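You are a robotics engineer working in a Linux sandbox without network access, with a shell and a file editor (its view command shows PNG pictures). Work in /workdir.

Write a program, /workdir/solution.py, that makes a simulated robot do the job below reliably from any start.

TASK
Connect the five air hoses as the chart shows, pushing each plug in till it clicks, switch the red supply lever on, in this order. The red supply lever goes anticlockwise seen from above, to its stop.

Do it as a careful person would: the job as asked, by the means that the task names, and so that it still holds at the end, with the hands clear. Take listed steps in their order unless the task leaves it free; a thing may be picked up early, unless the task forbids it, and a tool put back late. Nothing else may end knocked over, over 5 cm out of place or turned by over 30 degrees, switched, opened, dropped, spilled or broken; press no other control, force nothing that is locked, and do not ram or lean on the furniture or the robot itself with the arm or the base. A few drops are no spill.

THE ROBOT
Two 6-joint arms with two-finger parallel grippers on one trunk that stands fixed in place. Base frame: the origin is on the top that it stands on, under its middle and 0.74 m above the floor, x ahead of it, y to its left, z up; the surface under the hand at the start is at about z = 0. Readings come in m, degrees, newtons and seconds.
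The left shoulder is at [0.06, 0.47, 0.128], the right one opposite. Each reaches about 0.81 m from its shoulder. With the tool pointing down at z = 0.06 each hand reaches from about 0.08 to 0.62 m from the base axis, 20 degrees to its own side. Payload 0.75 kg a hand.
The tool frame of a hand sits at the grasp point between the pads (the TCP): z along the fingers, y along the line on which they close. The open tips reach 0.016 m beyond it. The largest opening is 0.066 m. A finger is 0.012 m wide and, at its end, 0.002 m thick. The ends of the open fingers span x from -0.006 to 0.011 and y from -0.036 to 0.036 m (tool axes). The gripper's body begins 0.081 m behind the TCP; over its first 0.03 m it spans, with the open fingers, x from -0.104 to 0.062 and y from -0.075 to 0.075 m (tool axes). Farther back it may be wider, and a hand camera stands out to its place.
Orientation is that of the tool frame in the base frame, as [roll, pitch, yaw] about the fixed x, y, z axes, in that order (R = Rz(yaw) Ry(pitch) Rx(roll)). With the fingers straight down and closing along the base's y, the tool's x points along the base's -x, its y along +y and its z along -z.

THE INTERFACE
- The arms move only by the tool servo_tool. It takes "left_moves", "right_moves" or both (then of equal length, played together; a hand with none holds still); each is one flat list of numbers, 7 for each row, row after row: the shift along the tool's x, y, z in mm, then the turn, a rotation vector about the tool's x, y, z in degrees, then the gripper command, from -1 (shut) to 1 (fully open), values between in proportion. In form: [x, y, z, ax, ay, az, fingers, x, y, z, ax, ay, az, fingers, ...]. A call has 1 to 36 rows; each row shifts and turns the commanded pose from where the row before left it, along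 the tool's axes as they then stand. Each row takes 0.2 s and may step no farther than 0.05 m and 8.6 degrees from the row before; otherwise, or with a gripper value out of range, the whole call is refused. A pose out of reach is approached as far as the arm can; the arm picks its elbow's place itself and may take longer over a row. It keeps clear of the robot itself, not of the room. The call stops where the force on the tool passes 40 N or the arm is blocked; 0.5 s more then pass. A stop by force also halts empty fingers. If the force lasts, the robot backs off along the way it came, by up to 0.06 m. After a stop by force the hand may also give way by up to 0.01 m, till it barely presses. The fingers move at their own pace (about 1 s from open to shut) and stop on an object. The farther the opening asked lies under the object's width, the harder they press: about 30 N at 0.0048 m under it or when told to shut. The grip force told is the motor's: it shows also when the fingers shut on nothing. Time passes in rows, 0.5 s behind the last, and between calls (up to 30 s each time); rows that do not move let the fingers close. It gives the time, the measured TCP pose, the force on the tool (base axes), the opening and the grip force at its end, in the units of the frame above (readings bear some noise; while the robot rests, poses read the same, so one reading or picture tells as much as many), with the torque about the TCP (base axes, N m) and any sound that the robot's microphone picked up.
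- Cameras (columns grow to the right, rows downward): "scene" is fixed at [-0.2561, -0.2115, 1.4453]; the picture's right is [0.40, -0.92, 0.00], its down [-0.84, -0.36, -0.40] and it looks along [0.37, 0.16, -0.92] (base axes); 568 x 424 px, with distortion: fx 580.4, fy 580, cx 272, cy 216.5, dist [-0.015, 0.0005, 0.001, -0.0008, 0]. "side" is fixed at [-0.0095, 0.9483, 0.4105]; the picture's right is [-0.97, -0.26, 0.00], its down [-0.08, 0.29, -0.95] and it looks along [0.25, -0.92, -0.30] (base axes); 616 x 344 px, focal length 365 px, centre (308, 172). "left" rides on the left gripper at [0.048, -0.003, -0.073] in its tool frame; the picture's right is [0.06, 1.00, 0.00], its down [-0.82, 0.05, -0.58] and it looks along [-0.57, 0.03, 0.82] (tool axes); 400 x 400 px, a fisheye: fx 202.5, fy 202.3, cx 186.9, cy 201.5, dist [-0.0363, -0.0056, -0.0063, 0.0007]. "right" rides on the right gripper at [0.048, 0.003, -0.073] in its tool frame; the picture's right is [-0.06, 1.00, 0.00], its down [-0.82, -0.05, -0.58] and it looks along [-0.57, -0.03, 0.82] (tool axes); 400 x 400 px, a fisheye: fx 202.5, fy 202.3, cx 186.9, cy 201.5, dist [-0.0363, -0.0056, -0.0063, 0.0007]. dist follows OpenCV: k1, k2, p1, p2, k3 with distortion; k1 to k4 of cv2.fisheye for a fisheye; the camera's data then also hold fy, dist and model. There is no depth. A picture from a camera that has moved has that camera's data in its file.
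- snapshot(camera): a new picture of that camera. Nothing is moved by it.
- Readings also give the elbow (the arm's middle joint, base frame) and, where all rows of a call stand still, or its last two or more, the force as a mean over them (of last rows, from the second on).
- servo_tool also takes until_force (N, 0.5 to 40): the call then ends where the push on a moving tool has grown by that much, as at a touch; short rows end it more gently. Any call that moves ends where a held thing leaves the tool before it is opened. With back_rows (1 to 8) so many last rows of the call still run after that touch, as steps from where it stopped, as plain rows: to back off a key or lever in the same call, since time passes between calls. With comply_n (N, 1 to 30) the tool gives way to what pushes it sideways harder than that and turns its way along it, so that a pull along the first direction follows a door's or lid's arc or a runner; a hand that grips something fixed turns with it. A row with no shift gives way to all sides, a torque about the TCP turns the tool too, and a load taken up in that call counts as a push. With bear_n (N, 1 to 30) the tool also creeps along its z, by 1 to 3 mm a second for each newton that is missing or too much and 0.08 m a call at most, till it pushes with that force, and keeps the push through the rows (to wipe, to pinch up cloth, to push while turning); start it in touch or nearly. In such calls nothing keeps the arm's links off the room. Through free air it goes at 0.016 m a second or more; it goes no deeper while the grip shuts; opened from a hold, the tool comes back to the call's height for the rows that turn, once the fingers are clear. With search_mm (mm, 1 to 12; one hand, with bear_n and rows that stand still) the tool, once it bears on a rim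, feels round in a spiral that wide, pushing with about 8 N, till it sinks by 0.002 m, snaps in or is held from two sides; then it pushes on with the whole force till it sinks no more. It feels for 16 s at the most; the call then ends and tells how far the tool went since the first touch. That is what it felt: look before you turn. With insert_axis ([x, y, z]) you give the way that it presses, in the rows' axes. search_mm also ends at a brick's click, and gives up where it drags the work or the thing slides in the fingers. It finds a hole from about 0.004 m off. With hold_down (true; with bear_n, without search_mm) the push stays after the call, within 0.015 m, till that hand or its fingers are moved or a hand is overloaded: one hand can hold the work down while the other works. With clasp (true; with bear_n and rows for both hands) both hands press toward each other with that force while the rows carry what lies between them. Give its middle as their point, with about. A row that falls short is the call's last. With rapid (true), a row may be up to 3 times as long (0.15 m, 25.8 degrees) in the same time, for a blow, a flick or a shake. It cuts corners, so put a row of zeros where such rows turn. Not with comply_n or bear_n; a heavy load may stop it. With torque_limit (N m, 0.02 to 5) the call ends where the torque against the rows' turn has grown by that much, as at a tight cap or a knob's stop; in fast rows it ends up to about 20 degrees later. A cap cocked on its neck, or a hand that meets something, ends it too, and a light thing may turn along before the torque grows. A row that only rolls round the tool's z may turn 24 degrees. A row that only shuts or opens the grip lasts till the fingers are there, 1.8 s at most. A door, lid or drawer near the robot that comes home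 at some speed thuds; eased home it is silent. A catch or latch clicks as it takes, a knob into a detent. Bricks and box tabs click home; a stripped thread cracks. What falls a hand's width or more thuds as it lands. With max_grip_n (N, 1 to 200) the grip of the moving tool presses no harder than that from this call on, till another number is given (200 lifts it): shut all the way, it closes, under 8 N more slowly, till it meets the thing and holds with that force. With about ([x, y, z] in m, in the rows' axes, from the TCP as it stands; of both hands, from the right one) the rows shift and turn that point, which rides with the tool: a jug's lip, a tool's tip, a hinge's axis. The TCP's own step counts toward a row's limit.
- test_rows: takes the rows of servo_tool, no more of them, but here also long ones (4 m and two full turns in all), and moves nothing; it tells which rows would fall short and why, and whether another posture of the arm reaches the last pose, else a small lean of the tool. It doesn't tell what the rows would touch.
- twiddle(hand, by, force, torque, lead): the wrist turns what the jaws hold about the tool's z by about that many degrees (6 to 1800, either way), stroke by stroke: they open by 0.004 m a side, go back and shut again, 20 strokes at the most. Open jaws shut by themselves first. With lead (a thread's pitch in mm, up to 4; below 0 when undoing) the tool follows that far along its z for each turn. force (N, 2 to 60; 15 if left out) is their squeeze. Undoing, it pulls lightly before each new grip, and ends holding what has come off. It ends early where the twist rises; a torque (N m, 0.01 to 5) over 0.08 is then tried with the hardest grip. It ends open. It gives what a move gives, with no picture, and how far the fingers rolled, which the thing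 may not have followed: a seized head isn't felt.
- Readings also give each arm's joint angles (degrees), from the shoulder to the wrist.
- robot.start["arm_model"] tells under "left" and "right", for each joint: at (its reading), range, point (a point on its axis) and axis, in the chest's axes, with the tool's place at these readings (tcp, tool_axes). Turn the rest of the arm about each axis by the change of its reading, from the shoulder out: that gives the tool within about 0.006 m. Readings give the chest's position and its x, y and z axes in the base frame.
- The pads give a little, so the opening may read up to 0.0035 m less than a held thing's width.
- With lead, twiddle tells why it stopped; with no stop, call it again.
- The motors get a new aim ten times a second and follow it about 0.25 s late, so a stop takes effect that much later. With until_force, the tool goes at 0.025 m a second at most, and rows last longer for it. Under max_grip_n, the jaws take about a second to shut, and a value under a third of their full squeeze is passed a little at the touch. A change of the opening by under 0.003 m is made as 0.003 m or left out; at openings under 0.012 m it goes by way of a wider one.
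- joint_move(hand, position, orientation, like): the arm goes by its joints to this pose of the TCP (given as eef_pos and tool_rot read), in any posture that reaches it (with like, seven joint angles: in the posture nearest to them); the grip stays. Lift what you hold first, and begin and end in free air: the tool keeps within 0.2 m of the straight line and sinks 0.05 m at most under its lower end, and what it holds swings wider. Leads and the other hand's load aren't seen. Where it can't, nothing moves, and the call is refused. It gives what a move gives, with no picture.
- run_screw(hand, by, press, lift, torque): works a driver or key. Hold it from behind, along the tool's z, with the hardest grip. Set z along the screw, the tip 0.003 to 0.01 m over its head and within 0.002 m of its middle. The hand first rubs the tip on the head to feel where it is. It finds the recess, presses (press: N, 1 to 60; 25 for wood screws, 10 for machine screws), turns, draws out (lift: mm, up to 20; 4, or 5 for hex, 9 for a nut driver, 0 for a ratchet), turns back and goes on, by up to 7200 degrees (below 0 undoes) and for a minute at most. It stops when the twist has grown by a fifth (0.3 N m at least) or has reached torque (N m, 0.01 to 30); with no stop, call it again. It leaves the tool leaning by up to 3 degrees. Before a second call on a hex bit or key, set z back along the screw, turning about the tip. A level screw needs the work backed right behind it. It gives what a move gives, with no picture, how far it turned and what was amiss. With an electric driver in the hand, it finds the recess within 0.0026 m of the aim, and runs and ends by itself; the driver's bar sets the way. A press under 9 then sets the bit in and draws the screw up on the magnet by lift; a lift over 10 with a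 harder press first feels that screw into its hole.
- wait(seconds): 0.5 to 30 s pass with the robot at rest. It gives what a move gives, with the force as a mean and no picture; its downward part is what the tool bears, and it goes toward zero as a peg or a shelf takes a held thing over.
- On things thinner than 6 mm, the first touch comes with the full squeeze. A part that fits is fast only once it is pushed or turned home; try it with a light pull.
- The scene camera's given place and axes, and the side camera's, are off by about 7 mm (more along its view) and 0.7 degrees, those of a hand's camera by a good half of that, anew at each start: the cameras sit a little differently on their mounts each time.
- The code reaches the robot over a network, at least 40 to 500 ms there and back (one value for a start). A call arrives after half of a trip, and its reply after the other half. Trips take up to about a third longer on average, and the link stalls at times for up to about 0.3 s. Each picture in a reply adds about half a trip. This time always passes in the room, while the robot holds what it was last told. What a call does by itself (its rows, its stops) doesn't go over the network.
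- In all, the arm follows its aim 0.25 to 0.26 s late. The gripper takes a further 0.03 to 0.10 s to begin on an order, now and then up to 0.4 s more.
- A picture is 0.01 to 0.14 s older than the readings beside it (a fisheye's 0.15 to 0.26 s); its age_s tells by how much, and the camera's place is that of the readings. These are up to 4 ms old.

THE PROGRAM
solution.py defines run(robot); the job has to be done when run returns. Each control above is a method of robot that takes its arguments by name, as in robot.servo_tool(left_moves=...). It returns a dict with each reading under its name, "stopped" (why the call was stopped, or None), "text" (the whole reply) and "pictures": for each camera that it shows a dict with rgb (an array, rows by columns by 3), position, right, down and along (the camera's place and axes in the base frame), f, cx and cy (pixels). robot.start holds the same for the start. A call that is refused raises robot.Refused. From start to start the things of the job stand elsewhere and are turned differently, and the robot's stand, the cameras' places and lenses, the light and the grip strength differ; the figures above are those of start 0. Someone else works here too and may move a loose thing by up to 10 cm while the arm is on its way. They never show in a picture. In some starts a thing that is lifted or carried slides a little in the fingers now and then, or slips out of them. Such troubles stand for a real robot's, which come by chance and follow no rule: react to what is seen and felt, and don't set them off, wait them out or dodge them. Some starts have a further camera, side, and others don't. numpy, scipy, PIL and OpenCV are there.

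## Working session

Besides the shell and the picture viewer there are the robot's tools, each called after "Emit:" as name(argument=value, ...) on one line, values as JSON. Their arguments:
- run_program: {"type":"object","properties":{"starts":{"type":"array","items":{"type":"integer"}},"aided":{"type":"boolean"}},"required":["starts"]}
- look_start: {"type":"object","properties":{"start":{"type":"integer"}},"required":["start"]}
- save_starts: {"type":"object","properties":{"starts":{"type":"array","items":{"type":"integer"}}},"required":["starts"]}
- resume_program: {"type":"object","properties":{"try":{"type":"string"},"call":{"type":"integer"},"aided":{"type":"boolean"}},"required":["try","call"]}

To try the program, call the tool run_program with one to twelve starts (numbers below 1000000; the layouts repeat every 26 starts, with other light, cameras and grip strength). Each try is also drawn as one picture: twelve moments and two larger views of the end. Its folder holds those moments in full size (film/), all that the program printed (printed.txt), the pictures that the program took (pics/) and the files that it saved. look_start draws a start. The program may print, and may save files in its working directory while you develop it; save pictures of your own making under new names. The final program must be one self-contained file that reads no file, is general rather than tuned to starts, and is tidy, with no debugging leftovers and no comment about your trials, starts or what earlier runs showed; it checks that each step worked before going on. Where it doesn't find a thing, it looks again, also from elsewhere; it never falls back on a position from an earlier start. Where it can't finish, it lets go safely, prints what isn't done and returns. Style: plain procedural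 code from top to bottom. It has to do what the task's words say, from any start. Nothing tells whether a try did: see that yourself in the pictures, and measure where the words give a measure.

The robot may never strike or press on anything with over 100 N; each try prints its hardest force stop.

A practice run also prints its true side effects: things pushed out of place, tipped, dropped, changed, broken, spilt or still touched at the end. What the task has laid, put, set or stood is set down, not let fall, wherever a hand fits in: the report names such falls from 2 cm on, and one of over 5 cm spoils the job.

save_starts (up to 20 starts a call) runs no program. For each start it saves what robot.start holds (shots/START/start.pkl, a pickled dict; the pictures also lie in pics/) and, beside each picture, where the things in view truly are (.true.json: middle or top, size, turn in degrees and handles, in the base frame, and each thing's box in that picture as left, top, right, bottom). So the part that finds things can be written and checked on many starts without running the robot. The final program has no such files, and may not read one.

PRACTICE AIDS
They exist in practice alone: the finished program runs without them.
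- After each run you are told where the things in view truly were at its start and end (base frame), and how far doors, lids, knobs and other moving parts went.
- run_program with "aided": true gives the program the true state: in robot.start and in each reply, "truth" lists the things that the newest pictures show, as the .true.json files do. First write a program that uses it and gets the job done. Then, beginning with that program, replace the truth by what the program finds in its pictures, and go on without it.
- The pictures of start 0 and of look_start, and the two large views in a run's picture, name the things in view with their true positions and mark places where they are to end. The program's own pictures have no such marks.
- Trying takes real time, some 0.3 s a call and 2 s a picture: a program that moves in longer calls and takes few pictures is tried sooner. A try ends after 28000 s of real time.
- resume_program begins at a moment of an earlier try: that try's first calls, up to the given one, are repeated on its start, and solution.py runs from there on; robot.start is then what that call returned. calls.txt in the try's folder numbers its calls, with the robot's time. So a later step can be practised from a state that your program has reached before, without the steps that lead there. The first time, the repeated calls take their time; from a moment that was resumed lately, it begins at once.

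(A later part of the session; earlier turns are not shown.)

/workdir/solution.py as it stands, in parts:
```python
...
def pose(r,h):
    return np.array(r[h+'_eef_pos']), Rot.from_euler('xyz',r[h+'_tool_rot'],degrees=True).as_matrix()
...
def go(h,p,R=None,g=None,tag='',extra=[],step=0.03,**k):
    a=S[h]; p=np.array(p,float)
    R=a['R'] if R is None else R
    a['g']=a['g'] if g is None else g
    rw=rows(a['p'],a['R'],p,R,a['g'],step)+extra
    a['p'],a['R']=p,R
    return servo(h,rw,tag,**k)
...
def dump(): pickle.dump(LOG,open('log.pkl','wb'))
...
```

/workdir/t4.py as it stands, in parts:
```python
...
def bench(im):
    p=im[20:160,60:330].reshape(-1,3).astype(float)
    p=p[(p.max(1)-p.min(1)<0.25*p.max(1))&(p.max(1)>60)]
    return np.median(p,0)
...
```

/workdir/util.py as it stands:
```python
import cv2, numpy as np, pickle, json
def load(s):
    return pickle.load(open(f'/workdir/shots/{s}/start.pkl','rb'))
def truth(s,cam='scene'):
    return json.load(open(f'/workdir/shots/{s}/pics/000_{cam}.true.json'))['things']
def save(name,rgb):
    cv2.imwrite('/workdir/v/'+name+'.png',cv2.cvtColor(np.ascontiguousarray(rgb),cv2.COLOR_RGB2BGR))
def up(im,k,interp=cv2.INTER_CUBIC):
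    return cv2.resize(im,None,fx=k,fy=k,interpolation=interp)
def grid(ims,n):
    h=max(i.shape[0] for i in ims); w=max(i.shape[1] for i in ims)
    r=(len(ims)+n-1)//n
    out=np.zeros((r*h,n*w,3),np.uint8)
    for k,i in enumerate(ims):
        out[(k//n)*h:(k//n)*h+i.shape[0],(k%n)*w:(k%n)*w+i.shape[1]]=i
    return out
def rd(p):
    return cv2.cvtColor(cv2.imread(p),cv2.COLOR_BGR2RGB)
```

View /workdir/v/a.png

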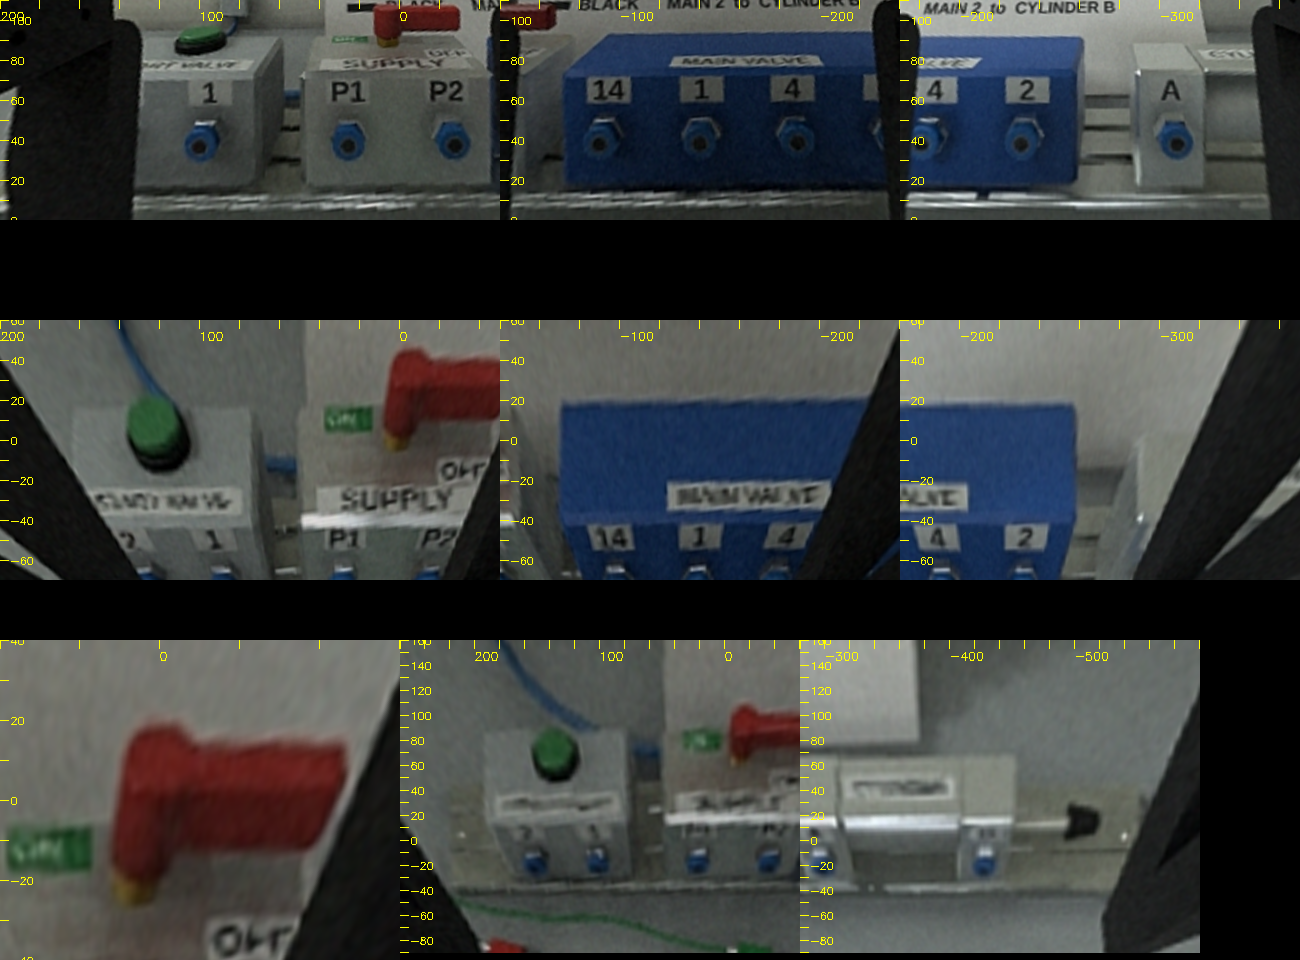

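```bash
cd /workdir; cat > src/10_head.py <<'E'
"""Connect five air hoses as the chart shows, then switch the supply lever on.

Each hand first calibrates its joints and its camera on the ports, the plugs and its own
fingertips. Then, plug by plug: look, pick the plug from above, bring its stem onto the port's
axis by the hand camera, and push straight until it clicks. The lever comes last.
Lengths are in metres and angles in degrees; poses are true ones in the base frame.
"""
from types import SimpleNamespace as Record

import cv2
import numpy as np
from scipy.optimize import least_squares
from scipy.spatial.transform import Rotation

HANDS = ('left', 'right')
SIDE = {'left': 1, 'right': -1}

# Hue and saturation of the coloured hoses against the grey bench.
TINTS = {'green': (135, 0.53), 'blue': (218, 0.68), 'yellow': (45, 0.75), 'red': (1, 0.69)}
COLOURS = ('green', 'blue', 'yellow', 'red', 'black')

# The rail, measured from the point under the lever's pivot: x away from the robot, y to its left.
PORT_NAMES = ('START 2', 'START 1', 'SUPPLY P1', 'SUPPLY P2', 'MAIN 14', 'MAIN 1', 'MAIN 4', 'MAIN 2',
              'CYLINDER A', 'CYLINDER B')
PORT_X, PORT_Z = -0.052, 0.045
PORT_Y = (0.1400, 0.0950, 0.0255, -0.0240, -0.0945, -0.1405, -0.1865, -0.2325, -0.3060, -0.4205)
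PORT_DEPTH = 0.015
MAIN_VALVE = ((-0.042, -0.256, 0.016), (0.018, -0.072, 0.074))
RAIL_BOXES = (((-0.047, -0.545, 0.0), (0.030, 0.230, 0.015)),
              ((-0.042, -0.490, 0.0), (0.020, 0.165, 0.075)),
              ((-0.052, -0.431, 0.035), (-0.040, 0.150, 0.055)),
              ((-0.010, -0.046, 0.070), (0.010, 0.010, 0.099)),
              ((-0.020, 0.103, 0.070), (0.010, 0.133, 0.085)))
LEVER_Z, LEVER_LENGTH = 0.091, 0.044

# A plug, along its axis from the middle of its hexagonal body.
BODY_HALF, BODY_RADIUS, STEM_TIP, COLLAR_END, LYING_Z = 0.013, 0.0092, 0.029, -0.022, 0.008
HOSE_SPAN = 0.35

# The hand, in the tool frame.
FULL_OPENING, FINGER_TIP_Z = 0.066, 0.016
FINGER_CORNERS = np.array([[0.009, -0.033, 0.016], [0.009, 0.033, 0.016]])
GRIP_POINT = np.array([0.003, 0.0, FINGER_TIP_Z - LYING_Z])
JOINTS = [0, 1, 3, 4, 5, 6]
JOINT_STIFFNESS = np.array([70.0, 300.0, 330.0, 78.0, 130.0, 10.0])
WRIST_TO_TCP, MAX_STRETCH, MAX_WRIST_TURN = 0.2, 0.572, 169


class Unfinished(Exception):
    """The job cannot be carried on."""


# ---------------------------------------------------------------- geometry

def unit(v):
    return v / np.linalg.norm(v, axis=-1, keepdims=True)


def wrapped(angle):
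    return (angle + 180) % 360 - 180


def heading(yaw):
    return np.array([np.cos(np.radians(yaw)), np.sin(np.radians(yaw)), 0.0])


def bearing(v):
    return np.degrees(np.arctan2(v[1], v[0]))


def turn(vector):
    """Rotation matrix of a rotation vector given in radians."""
    return cv2.Rodrigues(np.asarray(vector, float))[0]


def turn_vector(matrix):
    return Rotation.from_matrix(matrix).as_rotvec()


def attitude(yaw, lean=0.0, pitch=0.0):
    """Axes whose x has this heading, rolled about x by lean and raised by pitch."""
    yaw, lean, pitch = np.radians([yaw, lean, pitch])
    return turn([0, 0, yaw]) @ turn([lean, 0, 0]) @ turn([0, -pitch, 0])


def tool_axes(angles):
    """The tool pointing down, its camera looking along the heading."""
    return attitude(*angles) * [-1, 1, -1]


def from_rail(rail, points):
    return np.asarray(points) @ attitude(rail[2]).T + [rail[0], rail[1], 0]


def to_rail(rail, points):
    return (np.asarray(points) - [rail[0], rail[1], 0]) @ attitude(rail[2])


def port_place(rail, port):
    return from_rail(rail, [PORT_X, PORT_Y[port], PORT_Z])


def corners(box):
    return np.array([[box[i][0], box[j][1], box[k][2]] for i in (0, 1) for j in (0, 1) for k in (0, 1)])


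def ring(x, radius, count=12, phase=0.0):
    """Points of a circle round the x axis."""
    a = np.radians(phase) + np.arange(count) * 2 * np.pi / count
    return np.c_[np.full(count, x), radius * np.cos(a), radius * np.sin(a)]


# ---------------------------------------------------------------- cameras

def camera_axes(cam):
    return np.array([cam['right'], cam['down'], cam['along']])


def project(cam, points):
    local = (np.asarray(points, float) - cam['position']) @ camera_axes(cam).T
    x, y, z = local[..., 0], local[..., 1], local[..., 2]
    k, r = cam.get('dist', np.zeros(5)), np.hypot(x, y) + 1e-12
    if cam.get('model') == 'fisheye':
        t = np.arctan2(r, z)
        s = t * np.polyval([k[3], k[2], k[1], k[0], 1], t * t) / r
    else:
        t = r / np.maximum(z, 1e-3)
        s = t * np.polyval([k[4], k[1], k[0], 1], t * t) / r
    return np.stack([cam['f'] * x * s + cam['cx'], cam.get('fy', cam['f']) * y * s + cam['cy']], -1)


def pixels_per_metre(cam, point):
    return cam['f'] / np.linalg.norm(point - cam['position'])


def sample(cam, image, points):
    """The image's values where a grid of points is seen."""
    uv = project(cam, points).astype(np.float32)
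    return cv2.remap(image, uv[..., 0], uv[..., 1], cv2.INTER_LINEAR)


def outline(cam, points):
    """Convex outline of these points in the picture."""
    uv = project(cam, points)
    return uv[cv2.convexHull(uv.astype(np.float32), returnPoints=False)[:, 0]]


def outside(polygon, pixels):
    """How far the pixels lie outside a convex outline; negative inside."""
    along = unit(np.roll(polygon, -1, 0) - polygon + 1e-9)
    normals = np.c_[along[:, 1], -along[:, 0]]
    return (pixels @ normals.T - (polygon * normals).sum(1)).max(-1)


# ---------------------------------------------------------------- the arms

def forward(arm, q):
    """Place, axes and Jacobian of the tool at these joint angles (radians)."""
    axes, shift, joint_points, joint_axes = np.eye(3), np.zeros(3), [], []
    for axis, point, change in zip(arm.joint_axes, arm.joint_points, q - arm.model_q):
        joint_points.append(axes @ point + shift)
        joint_axes.append(axes @ axis)
        step = turn(axis * change)
        shift = axes @ (point - step @ point) + shift
        axes = axes @ step
    place = axes @ arm.model_place + shift
    jacobian = np.hstack([np.cross(joint_axes, place - np.array(joint_points)), joint_axes]).T
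    return place, axes @ arm.model_axes, jacobian


def inverse(arm, place, axes, q):
    for _ in range(12):
        at, now, jacobian = forward(arm, q)
        error = np.r_[place - at, turn_vector(axes @ now.T)]
        if np.abs(error).max() < 2e-5:
            break
        step = np.linalg.solve(jacobian.T @ jacobian + 1e-5 * np.eye(6), jacobian.T @ error)
        q = q + step / max(1.0, np.abs(step).max() / 0.5)
    return q


def read_pose(reply, hand):
    axes = Rotation.from_euler('xyz', reply[hand + '_tool_rot'], degrees=True).as_matrix()
    return np.array(reply[hand + '_eef_pos']), axes


def take_readings(job, reply):
    job.reply = reply
    for arm in job.arms.values():
        rough = np.radians(reply[arm.hand + '_joint angles'])[JOINTS]
        arm.q = inverse(arm, *read_pose(reply, arm.hand), rough)
        arm.force = np.array(reply[arm.hand + '_ft_force'])
        arm.width = reply[arm.hand + '_gripper_width']


def make_arm(start, hand):
    """errors: joint offsets, then the camera's shift and turn on its mount."""
    model, chest, cam = start['arm_model'][hand], np.array(start['chest position']), start['pictures'][hand]
    place, axes = read_pose(start, hand)
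    model_axes = Rotation.from_matrix(np.array(model['tool_axes']).T).as_matrix()
    mount_axes = Rotation.from_matrix(camera_axes(cam) @ axes).as_matrix()
    return Record(hand=hand, side=SIDE[hand], model_q=np.radians(model['at'])[JOINTS],
                  joint_axes=unit(np.array(model['axis'])[JOINTS]),
                  joint_points=np.array(model['point'])[JOINTS] + chest,
                  shoulder=np.array(model['point'][1]) + chest,
                  model_place=np.array(model['tcp']) + chest, model_axes=model_axes,
                  mount_place=axes.T @ (cam['position'] - place), mount_axes=mount_axes,
                  errors=np.zeros(12), command=(place, axes), place=place, angles=np.zeros(3),
                  opening=FULL_OPENING, fingers=None, corner_pixels=None)


def tool_pose(arm):
    """Where the tool truly is, by the last readings."""
    return forward(arm, arm.q + arm.errors[:6])[:2]


def placed_camera(arm, cam, place, axes, errors):
    """The hand's camera as it truly stands on a tool with this pose."""
    right, down, along = turn(errors[9:]) @ arm.mount_axes @ axes.T
    position = place + axes @ (arm.mount_place + errors[6:9] @ arm.mount_axes)
    return dict(cam, position=position, right=right, down=down, along=along, tool=(place, axes))


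def true_camera(arm, cam, errors=None):
    errors = arm.errors if errors is None else errors
    return placed_camera(arm, cam, *forward(arm, cam['q'] + errors[:6])[:2], errors)


def snapshot(job, arm):
    cam = dict(job.robot.snapshot(camera=arm.hand)['pictures'][arm.hand], hand=arm.hand)
    axes = Rotation.from_matrix(camera_axes(cam).T @ arm.mount_axes).as_matrix()
    cam['q'] = inverse(arm, cam['position'] - axes @ arm.mount_place, axes, arm.q)
    cam['image'] = balanced(cam['rgb'])
    return true_camera(arm, cam)


def play(job, arm, poses, **options):
    """Run the hand through these commanded poses, one row each. Tells whether it got through."""
    grip = float(np.clip(2 * arm.opening / FULL_OPENING - 1, -1, 1))
    for first in range(0, len(poses), 36):
        rows = []
        for place, axes in poses[first:first + 36]:
            rows += [*(arm.command[1].T @ (place - arm.command[0]) * 1000),
                     *np.degrees(turn_vector(arm.command[1].T @ axes)), grip]
            arm.command = (place, axes)
        rows = [round(float(value), 4) for value in rows]
        take_readings(job, job.robot.servo_tool(**{arm.hand + '_moves': rows}, **options))
        job.heard += str(job.reply.get('heard', ''))
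        if job.reply['stopped']:
            arm.command = read_pose(job.reply, arm.hand)
            arm.place, arm.angles = tool_pose(arm)[0], measured_angles(arm)
            return False
    return True


def measured_angles(arm):
    axes = tool_pose(arm)[1] * [-1, 1, -1]
    yaw, lean, pitch = Rotation.from_matrix(axes).as_euler('ZXY', degrees=True)
    return np.array([arm.angles[0] + wrapped(yaw - arm.angles[0]), lean, -pitch])


def steps_between(start, end, step, degrees=8.0):
    """Commanded poses from one (excluded) to another, none farther than a row may go."""
    vector = turn_vector(end[1] @ start[1].T)
    count = int(np.ceil(max(np.linalg.norm(end[0] - start[0]) / step,
                            np.degrees(np.linalg.norm(vector)) / degrees, 1e-6)))
    return [(start[0] + (end[0] - start[0]) * t, turn(vector * t) @ start[1])
            for t in np.arange(1, count + 1) / count]


def move(job, arm, *legs, rest=0, **options):
    """Take the tool along legs of (place, angles, metres a row), then keep still for rest rows."""
    poses, q = [arm.command], arm.q + arm.errors[:6]
    for place, angles, step in legs:
        place, angles = np.array(place, float), np.array(angles, float)
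        count = int(np.ceil(max(np.linalg.norm(place - arm.place) / step,
                                np.linalg.norm(angles - arm.angles) / 7.5, 1e-6)))
        for t in np.arange(1, count + 1) / count:
            at, axes = arm.place + (place - arm.place) * t, tool_axes(arm.angles + (angles - arm.angles) * t)
            q = inverse(arm, at, axes, q)
            true, read = forward(arm, q), forward(arm, q - arm.errors[:6])
            poses += steps_between(poses[-1], (at + read[0] - true[0], read[1] @ true[1].T @ axes), 0.049, 8.5)
        arm.place, arm.angles = place, angles
    return play(job, arm, poses[1:] + poses[-1:] * rest, **options)


def set_fingers(job, arm, opening):
    arm.opening = opening
    play(job, arm, [arm.command])
E
cat > src/20_vision.py <<'E'


# ---------------------------------------------------------------- seeing

def balanced(rgb):
    """The picture divided by the colour of the grey bench, which fills most of it."""
    pixels = rgb[::3, ::3].reshape(-1, 3).astype(np.float32)
    top = pixels.max(1)
    grey = pixels[(top - pixels.min(1) < 0.22 * top) & (top > 0.55 * np.percentile(top, 88))]
    return rgb.astype(np.float32) / np.median(grey if len(grey) else pixels + 1, 0)


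def colour_maps(image, reach):
    """For each hose colour, how much of every pixel has it. Black is told from what lies within reach px."""
    hue, saturation, value = cv2.split(cv2.cvtColor(cv2.GaussianBlur(image, (0, 0), 0.5), cv2.COLOR_RGB2HSV))
    strength = saturation * value / (value + 0.1)
    maps = {name: np.clip((strength / full - 0.15) / 0.7, 0, 1) * (np.abs(wrapped(hue - tint)) < 24)
            * np.clip((value - 0.25) / 0.15, 0, 1) for name, (tint, full) in TINTS.items()}
    size = 2 * int(reach) + 1
    around = cv2.morphologyEx(cv2.GaussianBlur(np.minimum(value, 1.1), (0, 0), 1.5), cv2.MORPH_CLOSE,
                              cv2.getStructuringElement(cv2.MORPH_ELLIPSE, (size, size)))
    maps['black'] = (np.clip((0.8 - value / np.maximum(around, 0.05)) / 0.45, 0, 1) * (around > 0.5)
                     * np.clip((0.4 - strength) / 0.12, 0, 1))
    return maps


def peaks(score, least, apart):
    """Places of the local maxima of a map, the highest first."""
    found, score = [], score.copy()
    while len(found) < 12:
        _, top, _, (column, row) = cv2.minMaxLoc(score)
        if top < least:
            break
        found.append((row, column))
        cv2.circle(score, (column, row), int(apart), -1.0, -1)
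    return found


def plane_grid(origin, first, second, first_span, second_span, step):
    a, b = np.meshgrid(np.arange(*first_span, step), np.arange(*second_span, step), indexing='ij')
    return origin + a[..., None] * np.asarray(first) + b[..., None] * np.asarray(second)


def bench_grid(height, step):
    return plane_grid([0, 0, height], [1, 0, 0], [0, 1, 0], (-0.1, 0.7), (-0.7, 0.7), step)


def find_main_valve(cam):
    """A rough rail pose (x, y, heading) from the big blue block, or None."""
    low, high = np.array(MAIN_VALVE)
    grid = bench_grid(high[2] - 0.012, 0.002)
    blue = (sample(cam, colour_maps(cam['image'], 3)['blue'], grid) > 0.5).astype(np.uint8)
    blue = cv2.morphologyEx(cv2.morphologyEx(blue, cv2.MORPH_OPEN, np.ones((5, 5))), cv2.MORPH_CLOSE, np.ones((9, 9)))
    count, labels, stats, _ = cv2.connectedComponentsWithStats(blue)
    if count < 2:
        return None
    points = grid[labels == 1 + stats[1:, 4].argmax()][:, :2]
    middle, sides, angle = cv2.minAreaRect(points.astype(np.float32))
    yaw = (angle + (90 if sides[0] > sides[1] else 0) + 90) % 180 - 90
    if not 0.85 < max(sides) / (high[1] - low[1]) < 1.35 or not 0.04 < min(sides) < 0.13:
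        return None
    return np.r_[middle - (attitude(yaw) @ (low + high) / 2)[:2], yaw]


def find_bores(cam, rail, around, sideways, upright):
    """Dark bores in blue collars on the ports' plane near a point: (place, pixel, score), best first."""
    step, edge = 0.0004, 16
    spans = [(-half - edge * step, half + (edge + 0.5) * step) for half in (upright, sideways)]
    grid = plane_grid(around, [0, 0, 1], heading(rail[2] + 90), *spans, step)
    face = sample(cam, cam['image'], grid)
    radius = (np.hypot(*np.mgrid[-edge:edge + 1, -edge:edge + 1]) * step).astype(np.float32)
    pattern, within = np.clip((radius - 0.0023) / 0.0014, 0, 1), (radius < 0.006).astype(np.float32)
    blueness = face[..., 2] - face[..., 0]
    score = sum(np.nan_to_num(cv2.matchTemplate(layer, pattern, cv2.TM_CCOEFF_NORMED, mask=within), 0, 0, 0, 0)
                for layer in (blueness, face[..., 2])) / 2
    collar = cv2.matchTemplate(blueness, pattern * within / (pattern * within).sum(), cv2.TM_CCORR)
    score = (score * (collar > 0.15)).astype(np.float32)
    found = []
    for row, column in peaks(score, 0.58, 0.012 / step):
        window = np.s_[max(row - 3, 0):row + 4, max(column - 3, 0):column + 4]
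        weight = np.maximum(score[window] - 0.85 * score[row, column], 0)[..., None]
        place = (grid[edge:-edge, edge:-edge][window] * weight).sum((0, 1)) / weight.sum()
        found.append((place, project(cam, place), score[row, column]))
    return found


def learn_fingers(arm, cams):
    """The open fingers are what stays dark in all pictures; their corners locate the camera."""
    light = np.percentile([cv2.GaussianBlur(cam['image'].max(2), (0, 0), 0.6) for cam in cams], 85, axis=0)
    light = light.astype(np.float32)
    arm.fingers = cv2.dilate((light < 0.6).astype(np.uint8), np.ones((5, 5))) > 0
    on_tool = placed_camera(arm, cams[0], np.zeros(3), np.eye(3), np.zeros(12))
    arm.corner_pixels = []
    for side, (u, v) in zip((-1, 1), project(on_tool, FINGER_CORNERS).astype(int)):
        patch = cv2.resize(light[v - 28:v + 28, u - 28:u + 28], None, fx=4, fy=4)
        dark = patch < (np.percentile(patch, 4) + np.percentile(patch, 70)) / 2
        labels = cv2.connectedComponents(cv2.morphologyEx(dark.astype(np.uint8), cv2.MORPH_OPEN, np.ones((3, 3))))[1]
        rows, columns = np.nonzero(labels == 1 + np.bincount(labels[-1], minlength=2)[1:].argmax())
        corner = (rows + 0.8 * side * columns).argmin()
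        arm.corner_pixels.append((np.array([columns[corner], rows[corner]]) + 0.5) / 4 - 0.5 + [u - 28, v - 28])


def free_view(job, cam):
    """Which pixels can show the open bench: not the fingers, the rail, seated plugs or the robot."""
    hidden = job.arms[cam['hand']].fingers.astype(np.uint8)
    solids = [from_rail(job.rail, corners(((low[0], y, low[2]), (high[0], min(y + 0.05, high[1]), high[2]))))
              for low, high in RAIL_BOXES for y in np.arange(low[1], high[1], 0.05)]
    solids += [port_place(job.rail, port) + corners(((-0.032, -0.012, -0.01), (0, 0.012, 0.01))) @ attitude(job.rail[2]).T
               for port in job.seated]
    for (x, y), radius, top in robot_posts(job):
        solids.append(np.vstack([ring(z, radius)[:, [1, 2, 0]] for z in (0, top)]) + [x, y, 0])
    for solid in solids:
        if (unit(solid - cam['position']) @ cam['along']).min() > 0.1:
            cv2.fillConvexPoly(hidden, np.round(outline(cam, solid)).astype(np.int32), 1)
    return (hidden == 0).astype(np.float32)


def robot_posts(job):
    """The robot's own feet as upright cylinders: (middle, radius, top)."""
    posts = [((0.0, 0.0), 0.040, 0.035), ((0.0, 0.0), 0.028, 0.09), ((-0.015, 0.0), 0.02, 0.3)]
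    for arm in job.arms.values():
        posts += [(arm.shoulder[:2], 0.100, 0.012), (arm.shoulder[:2], 0.065, 0.16)]
    return posts


def fit_plug(cam, seen, trust, pose_of, guess, spread):
    """Fit the outline of a plug's body to a colour map. pose_of turns the numbers into place and axes."""
    body = np.vstack([ring(x, BODY_RADIUS, 6) for x in (-BODY_HALF, BODY_HALF)])
    metal = [np.vstack([ring(-BODY_HALF, 0.005), ring(COLLAR_END - 0.01, 0.004)]),
             np.vstack([ring(BODY_HALF, 0.003), ring(STEM_TIP, 0.003)])]

    def shape(points, numbers):
        place, axes = pose_of(numbers)
        return outline(cam, place + points @ axes.T)

    numbers = guess = np.array(guess, float)
    for softness in (2.0, 1.0):
        border = shape(body, numbers)
        low = np.clip(border.min(0) - 8, 0, None).astype(int)
        high = np.minimum(border.max(0) + 9, seen.shape[::-1]).astype(int)
        pixels = np.mgrid[low[0]:max(high[0], low[0]), low[1]:max(high[1], low[1])].reshape(2, -1).T
        pixels = pixels[outside(border, pixels) < 3.5 * softness]
        weight = trust[pixels[:, 1], pixels[:, 0]].copy()
        place, axes = pose_of(numbers)
        ahead = (cam['position'] - place) @ axes[:, 0]
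        for part, in_front in zip(metal, (ahead < -BODY_HALF, ahead > BODY_HALF)):
            weight[(outside(shape(part, numbers), pixels) < 1) & (in_front | (outside(border, pixels) > 2))] = 0
        value = seen[pixels[:, 1], pixels[:, 0]]
        if weight.sum() < 30:
            return numbers, 1.0

        def misfit(trial):
            model = 0.5 - 0.5 * np.tanh(outside(shape(body, trial), pixels) / softness)
            return np.r_[(model - value) * weight / 0.3, (trial - guess) / spread]

        result = least_squares(misfit, numbers, x_scale=spread, diff_step=None, max_nfev=15, ftol=1e-3)
        numbers = result.x
    return numbers, 0.3 * np.sqrt((result.fun[:len(weight)] ** 2).sum() / (weight ** 2).sum())


def hose_evidence(cam, seen, place, yaw):
    """How clearly a hose leaves a lying plug backward, straight or bent."""
    length, bend = np.meshgrid(np.arange(0.005, 0.035, 0.002), np.arange(-30.0, 30.1, 2.5))
    local = np.stack([COLLAR_END - length * np.sinc(bend * length / np.pi), bend * length ** 2 / 2,
                      -np.minimum(length / 10, 0.004)], -1)
    return max(sample(cam, seen, place + (local + [0, side, 0]) @ attitude(yaw).T).mean(1).max()
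               for side in (-0.002, 0, 0.002))


def find_plugs(job, cam, colours=COLOURS):
    """The plugs that lie on the bench in a hand camera's picture, taken with open fingers."""
    step, height = 0.0015, cam['position'][2]
    maps, free = colour_maps(cam['image'], 0.024 * cam['f'] / height), free_view(job, cam)
    cam['maps'], cam['free'] = maps, free
    span = (-min(1.4 * height, 0.5), min(1.4 * height, 0.5))
    grid = plane_grid([*cam['position'][:2], LYING_Z], [1, 0, 0], [0, 1, 0], span, span, step)
    on_bench = (to_rail(job.rail, grid)[..., 0] < 0.04) & (np.abs(grid[..., 1]) < 0.62) & (grid[..., 0] > -0.08)
    disc = cv2.getStructuringElement(cv2.MORPH_ELLIPSE, (11, 11)).astype(np.float32)
    plugs = []
    for colour in colours:
        seen = maps[colour] * free
        trust = free * (sum(maps[other] for other in TINTS if other != colour) < 0.4)
        plan = sample(cam, seen, grid) * on_bench
        for spot in peaks(cv2.filter2D(plan.astype(np.float32), -1, disc / disc.sum()), 0.55, 0.022 / step):
            plug = examine_plug(cam, seen, trust, grid[spot])
            if plug and all(np.linalg.norm(plug.place - other.place) > 0.012 for other in plugs):
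                plug.colour = colour
                plugs.append(plug)
    return plugs


def examine_plug(cam, seen, trust, spot):
    """The plug at a blob of its colour, or None where the blob is something else."""
    box = plane_grid(np.zeros(3), [1, 0, 0], [0, 1, 0], (-0.012, 0.0125), (-0.007, 0.0075), 0.002)
    yaws = np.arange(0, 360, 10)
    rating = [sample(cam, seen, spot + box @ attitude(yaw).T).mean() + 0.4 * hose_evidence(cam, seen, spot, yaw)
              for yaw in yaws]

    def pose_of(numbers):
        lying = np.array([numbers[0], numbers[1], LYING_Z])
        return lying + unit(cam['position'] - lying) * numbers[3], attitude(numbers[2])

    numbers, misfit = fit_plug(cam, seen, trust, pose_of, [spot[0], spot[1], yaws[np.argmax(rating)], 0.0],
                               np.array([0.004, 0.004, 12.0, 0.002]))
    place, yaw = np.array([numbers[0], numbers[1], LYING_Z]), numbers[2]
    behind, before = hose_evidence(cam, seen, place, yaw), hose_evidence(cam, seen, place, yaw + 180)
    visible = sample(cam, trust, place + 1.3 * box @ attitude(yaw).T).mean()
    if misfit > 0.3 or visible < 0.55 or max(behind, before) < 0.15:
        return None
    return Record(place=place, yaw=wrapped(yaw + (180 if before > behind else 0)), misfit=misfit,
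                  sure=abs(behind - before), visible=visible, raised=numbers[3], pixel=project(cam, place),
                  sharpness=pixels_per_metre(cam, place) * (1 - 2 * misfit) * visible ** 2)
E
cat > src/30_calib.py <<'E'


# ---------------------------------------------------------------- calibration

ERROR_SPREAD = np.r_[np.radians([0.8, 0.7, 0.7, 2.0, 2.0, 2.5]), 0.004, 0.004, 0.006, np.radians([0.5] * 3)]


def calibrate(job):
    """Adjust both arms' errors, the rail's pose and the places of lying plugs to all sightings."""
    arms = [job.arms[hand] for hand in HANDS]
    guess = np.r_[arms[0].errors, arms[1].errors, job.rail, np.ravel([place[:2] for place in job.marks])]
    expected = np.r_[np.zeros(24), guess[24:]]
    spread = np.r_[ERROR_SPREAD, ERROR_SPREAD, 0.03, 0.03, 4.0, np.full(len(guess) - 27, 0.03)]
    ports = [[PORT_X, y, PORT_Z] for y in PORT_Y]
    known = {}

    def misfit(numbers):
        marks = numbers[27:].reshape(-1, 2)
        places = np.vstack([from_rail(numbers[24:27], ports), np.c_[marks, np.full(len(marks), LYING_Z)]])
        parts = []
        for arm, errors in zip(arms, numbers[:24].reshape(2, 12)):
            views = [view for view in job.views if view.cam['hand'] == arm.hand]
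            key = (arm.hand, errors.tobytes())
            if key not in known:
                known[key] = [true_camera(arm, view.cam, errors) for view in views]
            for view, cam in zip(views, known[key]):
                parts.append((project(cam, places[view.marks]) - view.pixels) / view.blur)
            if arm.corner_pixels and views:
                on_tool = placed_camera(arm, views[0].cam, np.zeros(3), np.eye(3), errors)
                parts.append((project(on_tool, FINGER_CORNERS) - arm.corner_pixels) / 0.5)
        pixels = np.concatenate([part.ravel() for part in parts])
        return np.r_[pixels / (1 + (pixels / 2.5) ** 2) ** 0.3, (numbers - expected) / spread]

    numbers = least_squares(misfit, guess, x_scale=spread, max_nfev=25, ftol=1e-4).x
    arms[0].errors, arms[1].errors, job.rail = numbers[:12], numbers[12:24], numbers[24:27]
    job.marks = [np.r_[xy, LYING_Z] for xy in numbers[27:].reshape(-1, 2)]


def add_view(job, cam, marks, pixels, blur):
    """Note where landmarks were seen: the ports come first in their numbering, then job.marks."""
    if len(marks):
        job.views.append(Record(cam=cam, marks=list(marks), pixels=np.array(pixels), blur=blur))


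def sight_ports(job, cam):
    """Note the bores that a picture shows between the fingers."""
    ports, pixels = [], []
    for port in range(len(PORT_Y)):
        place = port_place(job.rail, port)
        if port not in job.seated and abs(unit(place - cam['position']) @ cam['right']) < 0.5:
            for _, pixel, score in find_bores(cam, job.rail, place, 0.016, 0.016)[:1]:
                if score > 0.68:
                    ports.append(port)
                    pixels.append(pixel)
    add_view(job, cam, ports, pixels, 0.5)
    return len(ports)


def sight_valve_end(job, cam, ports):
    """Tell two neighbouring ports by this: only one of them sits on the blue block."""
    middle = (port_place(job.rail, ports[0]) + port_place(job.rail, ports[1])) / 2
    bores = [bore for bore in find_bores(cam, job.rail, middle, 0.1, 0.035) if bore[2] > 0.68]
    bores.sort(key=lambda bore: -to_rail(job.rail, bore[0])[1])
    blue = colour_maps(cam['image'], 3)['blue']
    beside = np.array([[[0.01, y, z] for y in (-0.014, 0.014) for z in (-0.008, 0.0)]]) @ attitude(job.rail[2]).T
    on_blue = [sample(cam, blue, bore[0] + beside).mean() > 0.4 for bore in bores]
    wanted = [MAIN_VALVE[0][1] < PORT_Y[port] < MAIN_VALVE[1][1] for port in ports]
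    for i in range(len(bores) - 1):
        gap = np.linalg.norm(bores[i][0] - bores[i + 1][0]) / (PORT_Y[ports[0]] - PORT_Y[ports[1]])
        if on_blue[i:i + 2] == wanted and 0.7 < gap < 1.4:
            add_view(job, cam, ports, [bores[i][1], bores[i + 1][1]], 0.5)
            return True
    return False


def look_from(job, arm, place, yaw=0.0, pitch=0.0):
    """Go there over the top of everything with open fingers and take a picture."""
    arm.opening, angles = FULL_OPENING, (yaw, 0, pitch)
    legs = [(place, angles, 0.045)]
    if min(arm.place[2], place[2]) < 0.13 and np.linalg.norm((arm.place - place)[:2]) > 0.16:
        legs = [([*arm.place[:2], max(arm.place[2], 0.15)], arm.angles, 0.045),
                ([*place[:2], max(place[2], 0.15)], angles, 0.045)] + legs
    move(job, arm, *legs, rest=2)
    return snapshot(job, arm)


def lookout(arm):
    """Where a hand waits out of the other's way and sees its half of the bench."""
    return np.array([0.235, 0.27 * arm.side, 0.35])


def find_rail(job):
    for arm in job.arms.values():
        take_readings(job, job.robot.joint_move(hand=arm.hand, position=lookout(arm).tolist(),
                                                orientation=[180, 0, 180]))
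        arm.place, arm.command = lookout(arm), (lookout(arm), tool_axes((0, 0, 0)))
    scene = dict(job.robot.snapshot(camera='scene')['pictures']['scene'])
    job.scene = dict(scene, image=balanced(scene['rgb']))
    job.rail = find_main_valve(job.scene)
    for place in ([0.30, 0.08, 0.3], [0.38, 0.12, 0.32], [0.24, 0.02, 0.3]):
        if job.rail is None:
            job.rail = find_main_valve(look_from(job, job.arms['left'], np.array(place)))
    if job.rail is None:
        raise Unfinished('the valve rail was not found')


def survey(job):
    """Calibrate each hand along its part of the rail, then on the plugs seen from several sides."""
    pictures = []
    for arm, ends, others in ((job.arms['left'], (3, 4), (0, 2, 5)), (job.arms['right'], (7, 8), (9, 6))):
        def before(y, back, height):
            place = from_rail(job.rail, [PORT_X - back, y, height])
            return within_reach(arm, place)

        middle, cams = (PORT_Y[ends[0]] + PORT_Y[ends[1]]) / 2, []
        for aside, back in ((0, 0.09), (0.03, 0.11), (-0.03, 0.11), (0, 0.07), (0.06, 0.09), (-0.06, 0.09)):
            cams.append(look_from(job, arm, before(middle + aside, back, 0.085), job.rail[2]))
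            if sight_valve_end(job, cams[-1], ends):
                break
        else:
            raise Unfinished('the ports were not found')
        calibrate(job)
        stops = [(PORT_Y[port], 0.06, 0.07, 0) for port in others[::-1]]
        stops += [(PORT_Y[others[0]] - 0.05 * arm.side, 0.14, 0.13, -25), (middle, 0.14, 0.13, 25)]
        for y, back, height, yaw in stops:
            cams.append(look_from(job, arm, before(y, back, height), job.rail[2] + yaw * arm.side))
            if sight_ports(job, cams[-1]):
                calibrate(job)
        for x, y, yaw in ((0.2, 0.06, 100), (0.2, 0.1, -10), (0.22, 0.3, -100)):
            cams.append(look_from(job, arm, np.array([x, y * arm.side, 0.2]), yaw * arm.side))
        cams.append(look_from(job, arm, lookout(arm)))
        learn_fingers(arm, cams)
        calibrate(job)
        pictures += cams
    colours = []
    for cam in pictures:
        cam = true_camera(job.arms[cam['hand']], cam)
        plugs = [plug for plug in find_plugs(job, cam) if plug.visible > 0.9 and plug.misfit < 0.2]
        marks = []
        for plug in plugs:
            near = [i for i, place in enumerate(job.marks)
                    if colours[i] == plug.colour and np.linalg.norm(place - plug.place) < 0.03]
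            if not near:
                colours.append(plug.colour)
                job.marks.append(plug.place)
            marks.append(len(PORT_Y) + (near[0] if near else len(colours) - 1))
        add_view(job, cam, marks, [plug.pixel for plug in plugs], 0.7)
    calibrate(job)
    return pictures


def within_reach(arm, place):
    """The place, drawn toward the shoulder as far as an upright tool needs it."""
    offset = (place - arm.shoulder)[:2]
    limit = np.sqrt((MAX_STRETCH - 0.01) ** 2 - (place[2] + WRIST_TO_TCP - arm.shoulder[2]) ** 2)
    return np.r_[arm.shoulder[:2] + offset * min(1, limit / np.linalg.norm(offset)), place[2]]


def begin(robot):
    job = Record(robot=robot, arms={hand: make_arm(robot.start, hand) for hand in HANDS}, heard='',
                 rail=None, views=[], marks=[], seated={})
    take_readings(job, robot.start)
    return job
E
cat > dev.py <<'E'


# ---- development wrapper (not part of the final program)
import pickle as _pickle, time as _time, traceback as _traceback
class _Log:
    def __init__(s, robot):
        s.r = robot; s.start = robot.start; s.Refused = robot.Refused; s.log = [('start', {}, robot.start)]; s.truth = robot.start.get('truth')
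    def __getattr__(s, name):
        f = getattr(s.r, name)
        def call(**k):
            out = f(**k); s.log.append((name, k, out))
            if out.get('truth'): s.truth = out['truth']
            return out
        return call
_main = run
def run(robot):
    r = _Log(robot); t = _time.process_time(); w = _time.time()
    try:
        _main(r)
    except Exception:
        print(_traceback.format_exc())
    finally:
        _pickle.dump(r.log, open('log.pkl', 'wb'))
        print('cpu %.0f wall %.0f calls %d' % (_time.process_time() - t, _time.time() - w, len(r.log)))
E
cat > build.py <<'E'
import sys,glob
mode=sys.argv[1]
t=''.join(open(f).read() for f in sorted(glob.glob('/workdir/src/*.py')))
open('/workdir/core.py','w').write(t)
for extra in sys.argv[2:]: t+='\n\n'+open(extra).read()
if mode=='dev': t+=open('/workdir/dev.py').read()
open('/workdir/solution.py','w').write(t)
compile(t,'solution.py','exec')
E
cat > exp.py <<'E'
def run(robot):
    job=begin(robot); find_rail(job); survey(job)
E
python3 build.py dev exp.py; cat > t8.py <<'E'
from util import *; from core import *
for s in range(26):
    st=load(s); piv=[t for t in truth(s) if 'lever' in t['name']][0]['pivot']; out=[]
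    for cn in ('scene','left'):
        c=dict(st['pictures'][cn]); c['image']=balanced(c['rgb']); r=find_main_valve(c)
        out.append(None if r is None else (round((r[0]-piv[0])*1000),round((r[1]-piv[1])*1000),round(r[2])))
    print(s,out,end='; ')
E
python3 t8.py
```

```text
0 [(7, -19, 0), (-77, -34, 18)]; 1 [(21, 7, 0), (-3, 13, 2)]; 2 [(-2, -18, 0), (1, -12, 0)]; 3 [None, (19, -6, 0)]; 4 [(-16, 17, 0), (-11, 8, 0)]; 5 [None, (-75, -33, 17)]; 6 [(-27, -1, 0), (-86, 3, 14)]; 7 [(-17, -9, 0), (-65, -14, 14)]; 8 [None, (4, -25, 1)]; 9 [(14, -9, 0), (-77, -16, 16)]; 10 [(1, 6, 0), (-19, -7, 3)]; 11 [(-20, 11, -1), (-15, -17, -1)]; 12 [(3, 0, 0), (1, -6, 0)]; 13 [(-14, 11, 0), (1, 18, 0)]; 14 [None, (-4, 3, 1)]; 15 [(-6, 5, 0), (-63, -27, 17)]; 16 [(-7, -4, 0), None]; 17 [(7, -5, 0), (-26, 9, 0)]; 18 [(-37, 31, 1), None]; 19 [(-7, 7, 0), (-78, 5, 18)]; 20 [None, (3, -12, 0)]; 21 [(-6, 8, 0), (-1, 8, 0)]; 22 [(-13, 21, -1), (-91, -41, 13)]; 23 [(5, 7, 0), (-7, -11, -2)]; 24 [(-25, 12, 0), (-6, -2, 0)]; 25 [(-1, -12, 0), None]; 
```

```bash
cd /workdir && ls && cat build.py dev.py exp.py && wc -l src/*.py
```

```text
ba.py
build.py
cal.pkl
cam.py
core.py
dev.py
exp.py
kin.py
lib0.py
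m1.pkl
obs.pkl
pics
runs
shots
solution.py
src
start0
t1.py
t2.py
t3.py
t4.py
t5.py
t6.py
t7.py
t8.py
util.py
v
import sys,glob
mode=sys.argv[1]
t=''.join(open(f).read() for f in sorted(glob.glob('/workdir/src/*.py')))
open('/workdir/core.py','w').write(t)
for extra in sys.argv[2:]: t+='\n\n'+open(extra).read()
if mode=='dev': t+=open('/workdir/dev.py').read()
open('/workdir/solution.py','w').write(t)
compile(t,'solution.py','exec')


# ---- development wrapper (not part of the final program)
import pickle as _pickle, time as _time, traceback as _traceback
class _Log:
    def __init__(s, robot):
        s.r = robot; s.start = robot.start; s.Refused = robot.Refused; s.log = [('start', {}, robot.start)]; s.truth = robot.start.get('truth')
    def __getattr__(s, name):
        f = getattr(s.r, name)
        def call(**k):
            out = f(**k); s.log.append((name, k, out))
            if out.get('truth'): s.truth = out['truth']
            return out
        return call
_main = run
def run(robot):
    r = _Log(robot); t = _time.process_time(); w = _time.time()
    try:
        _main(r)
    except Exception:
        print(_traceback.format_exc())
    finally:
        _pickle.dump(r.log, open('log.pkl', 'wb'))
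        print('cpu %.0f wall %.0f calls %d' % (_time.process_time() - t, _time.time() - w, len(r.log)))
def run(robot):
    job=begin(robot); find_rail(job); survey(job)
  289 src/10_head.py
  212 src/20_vision.py
  163 src/30_calib.py
  664 total
```

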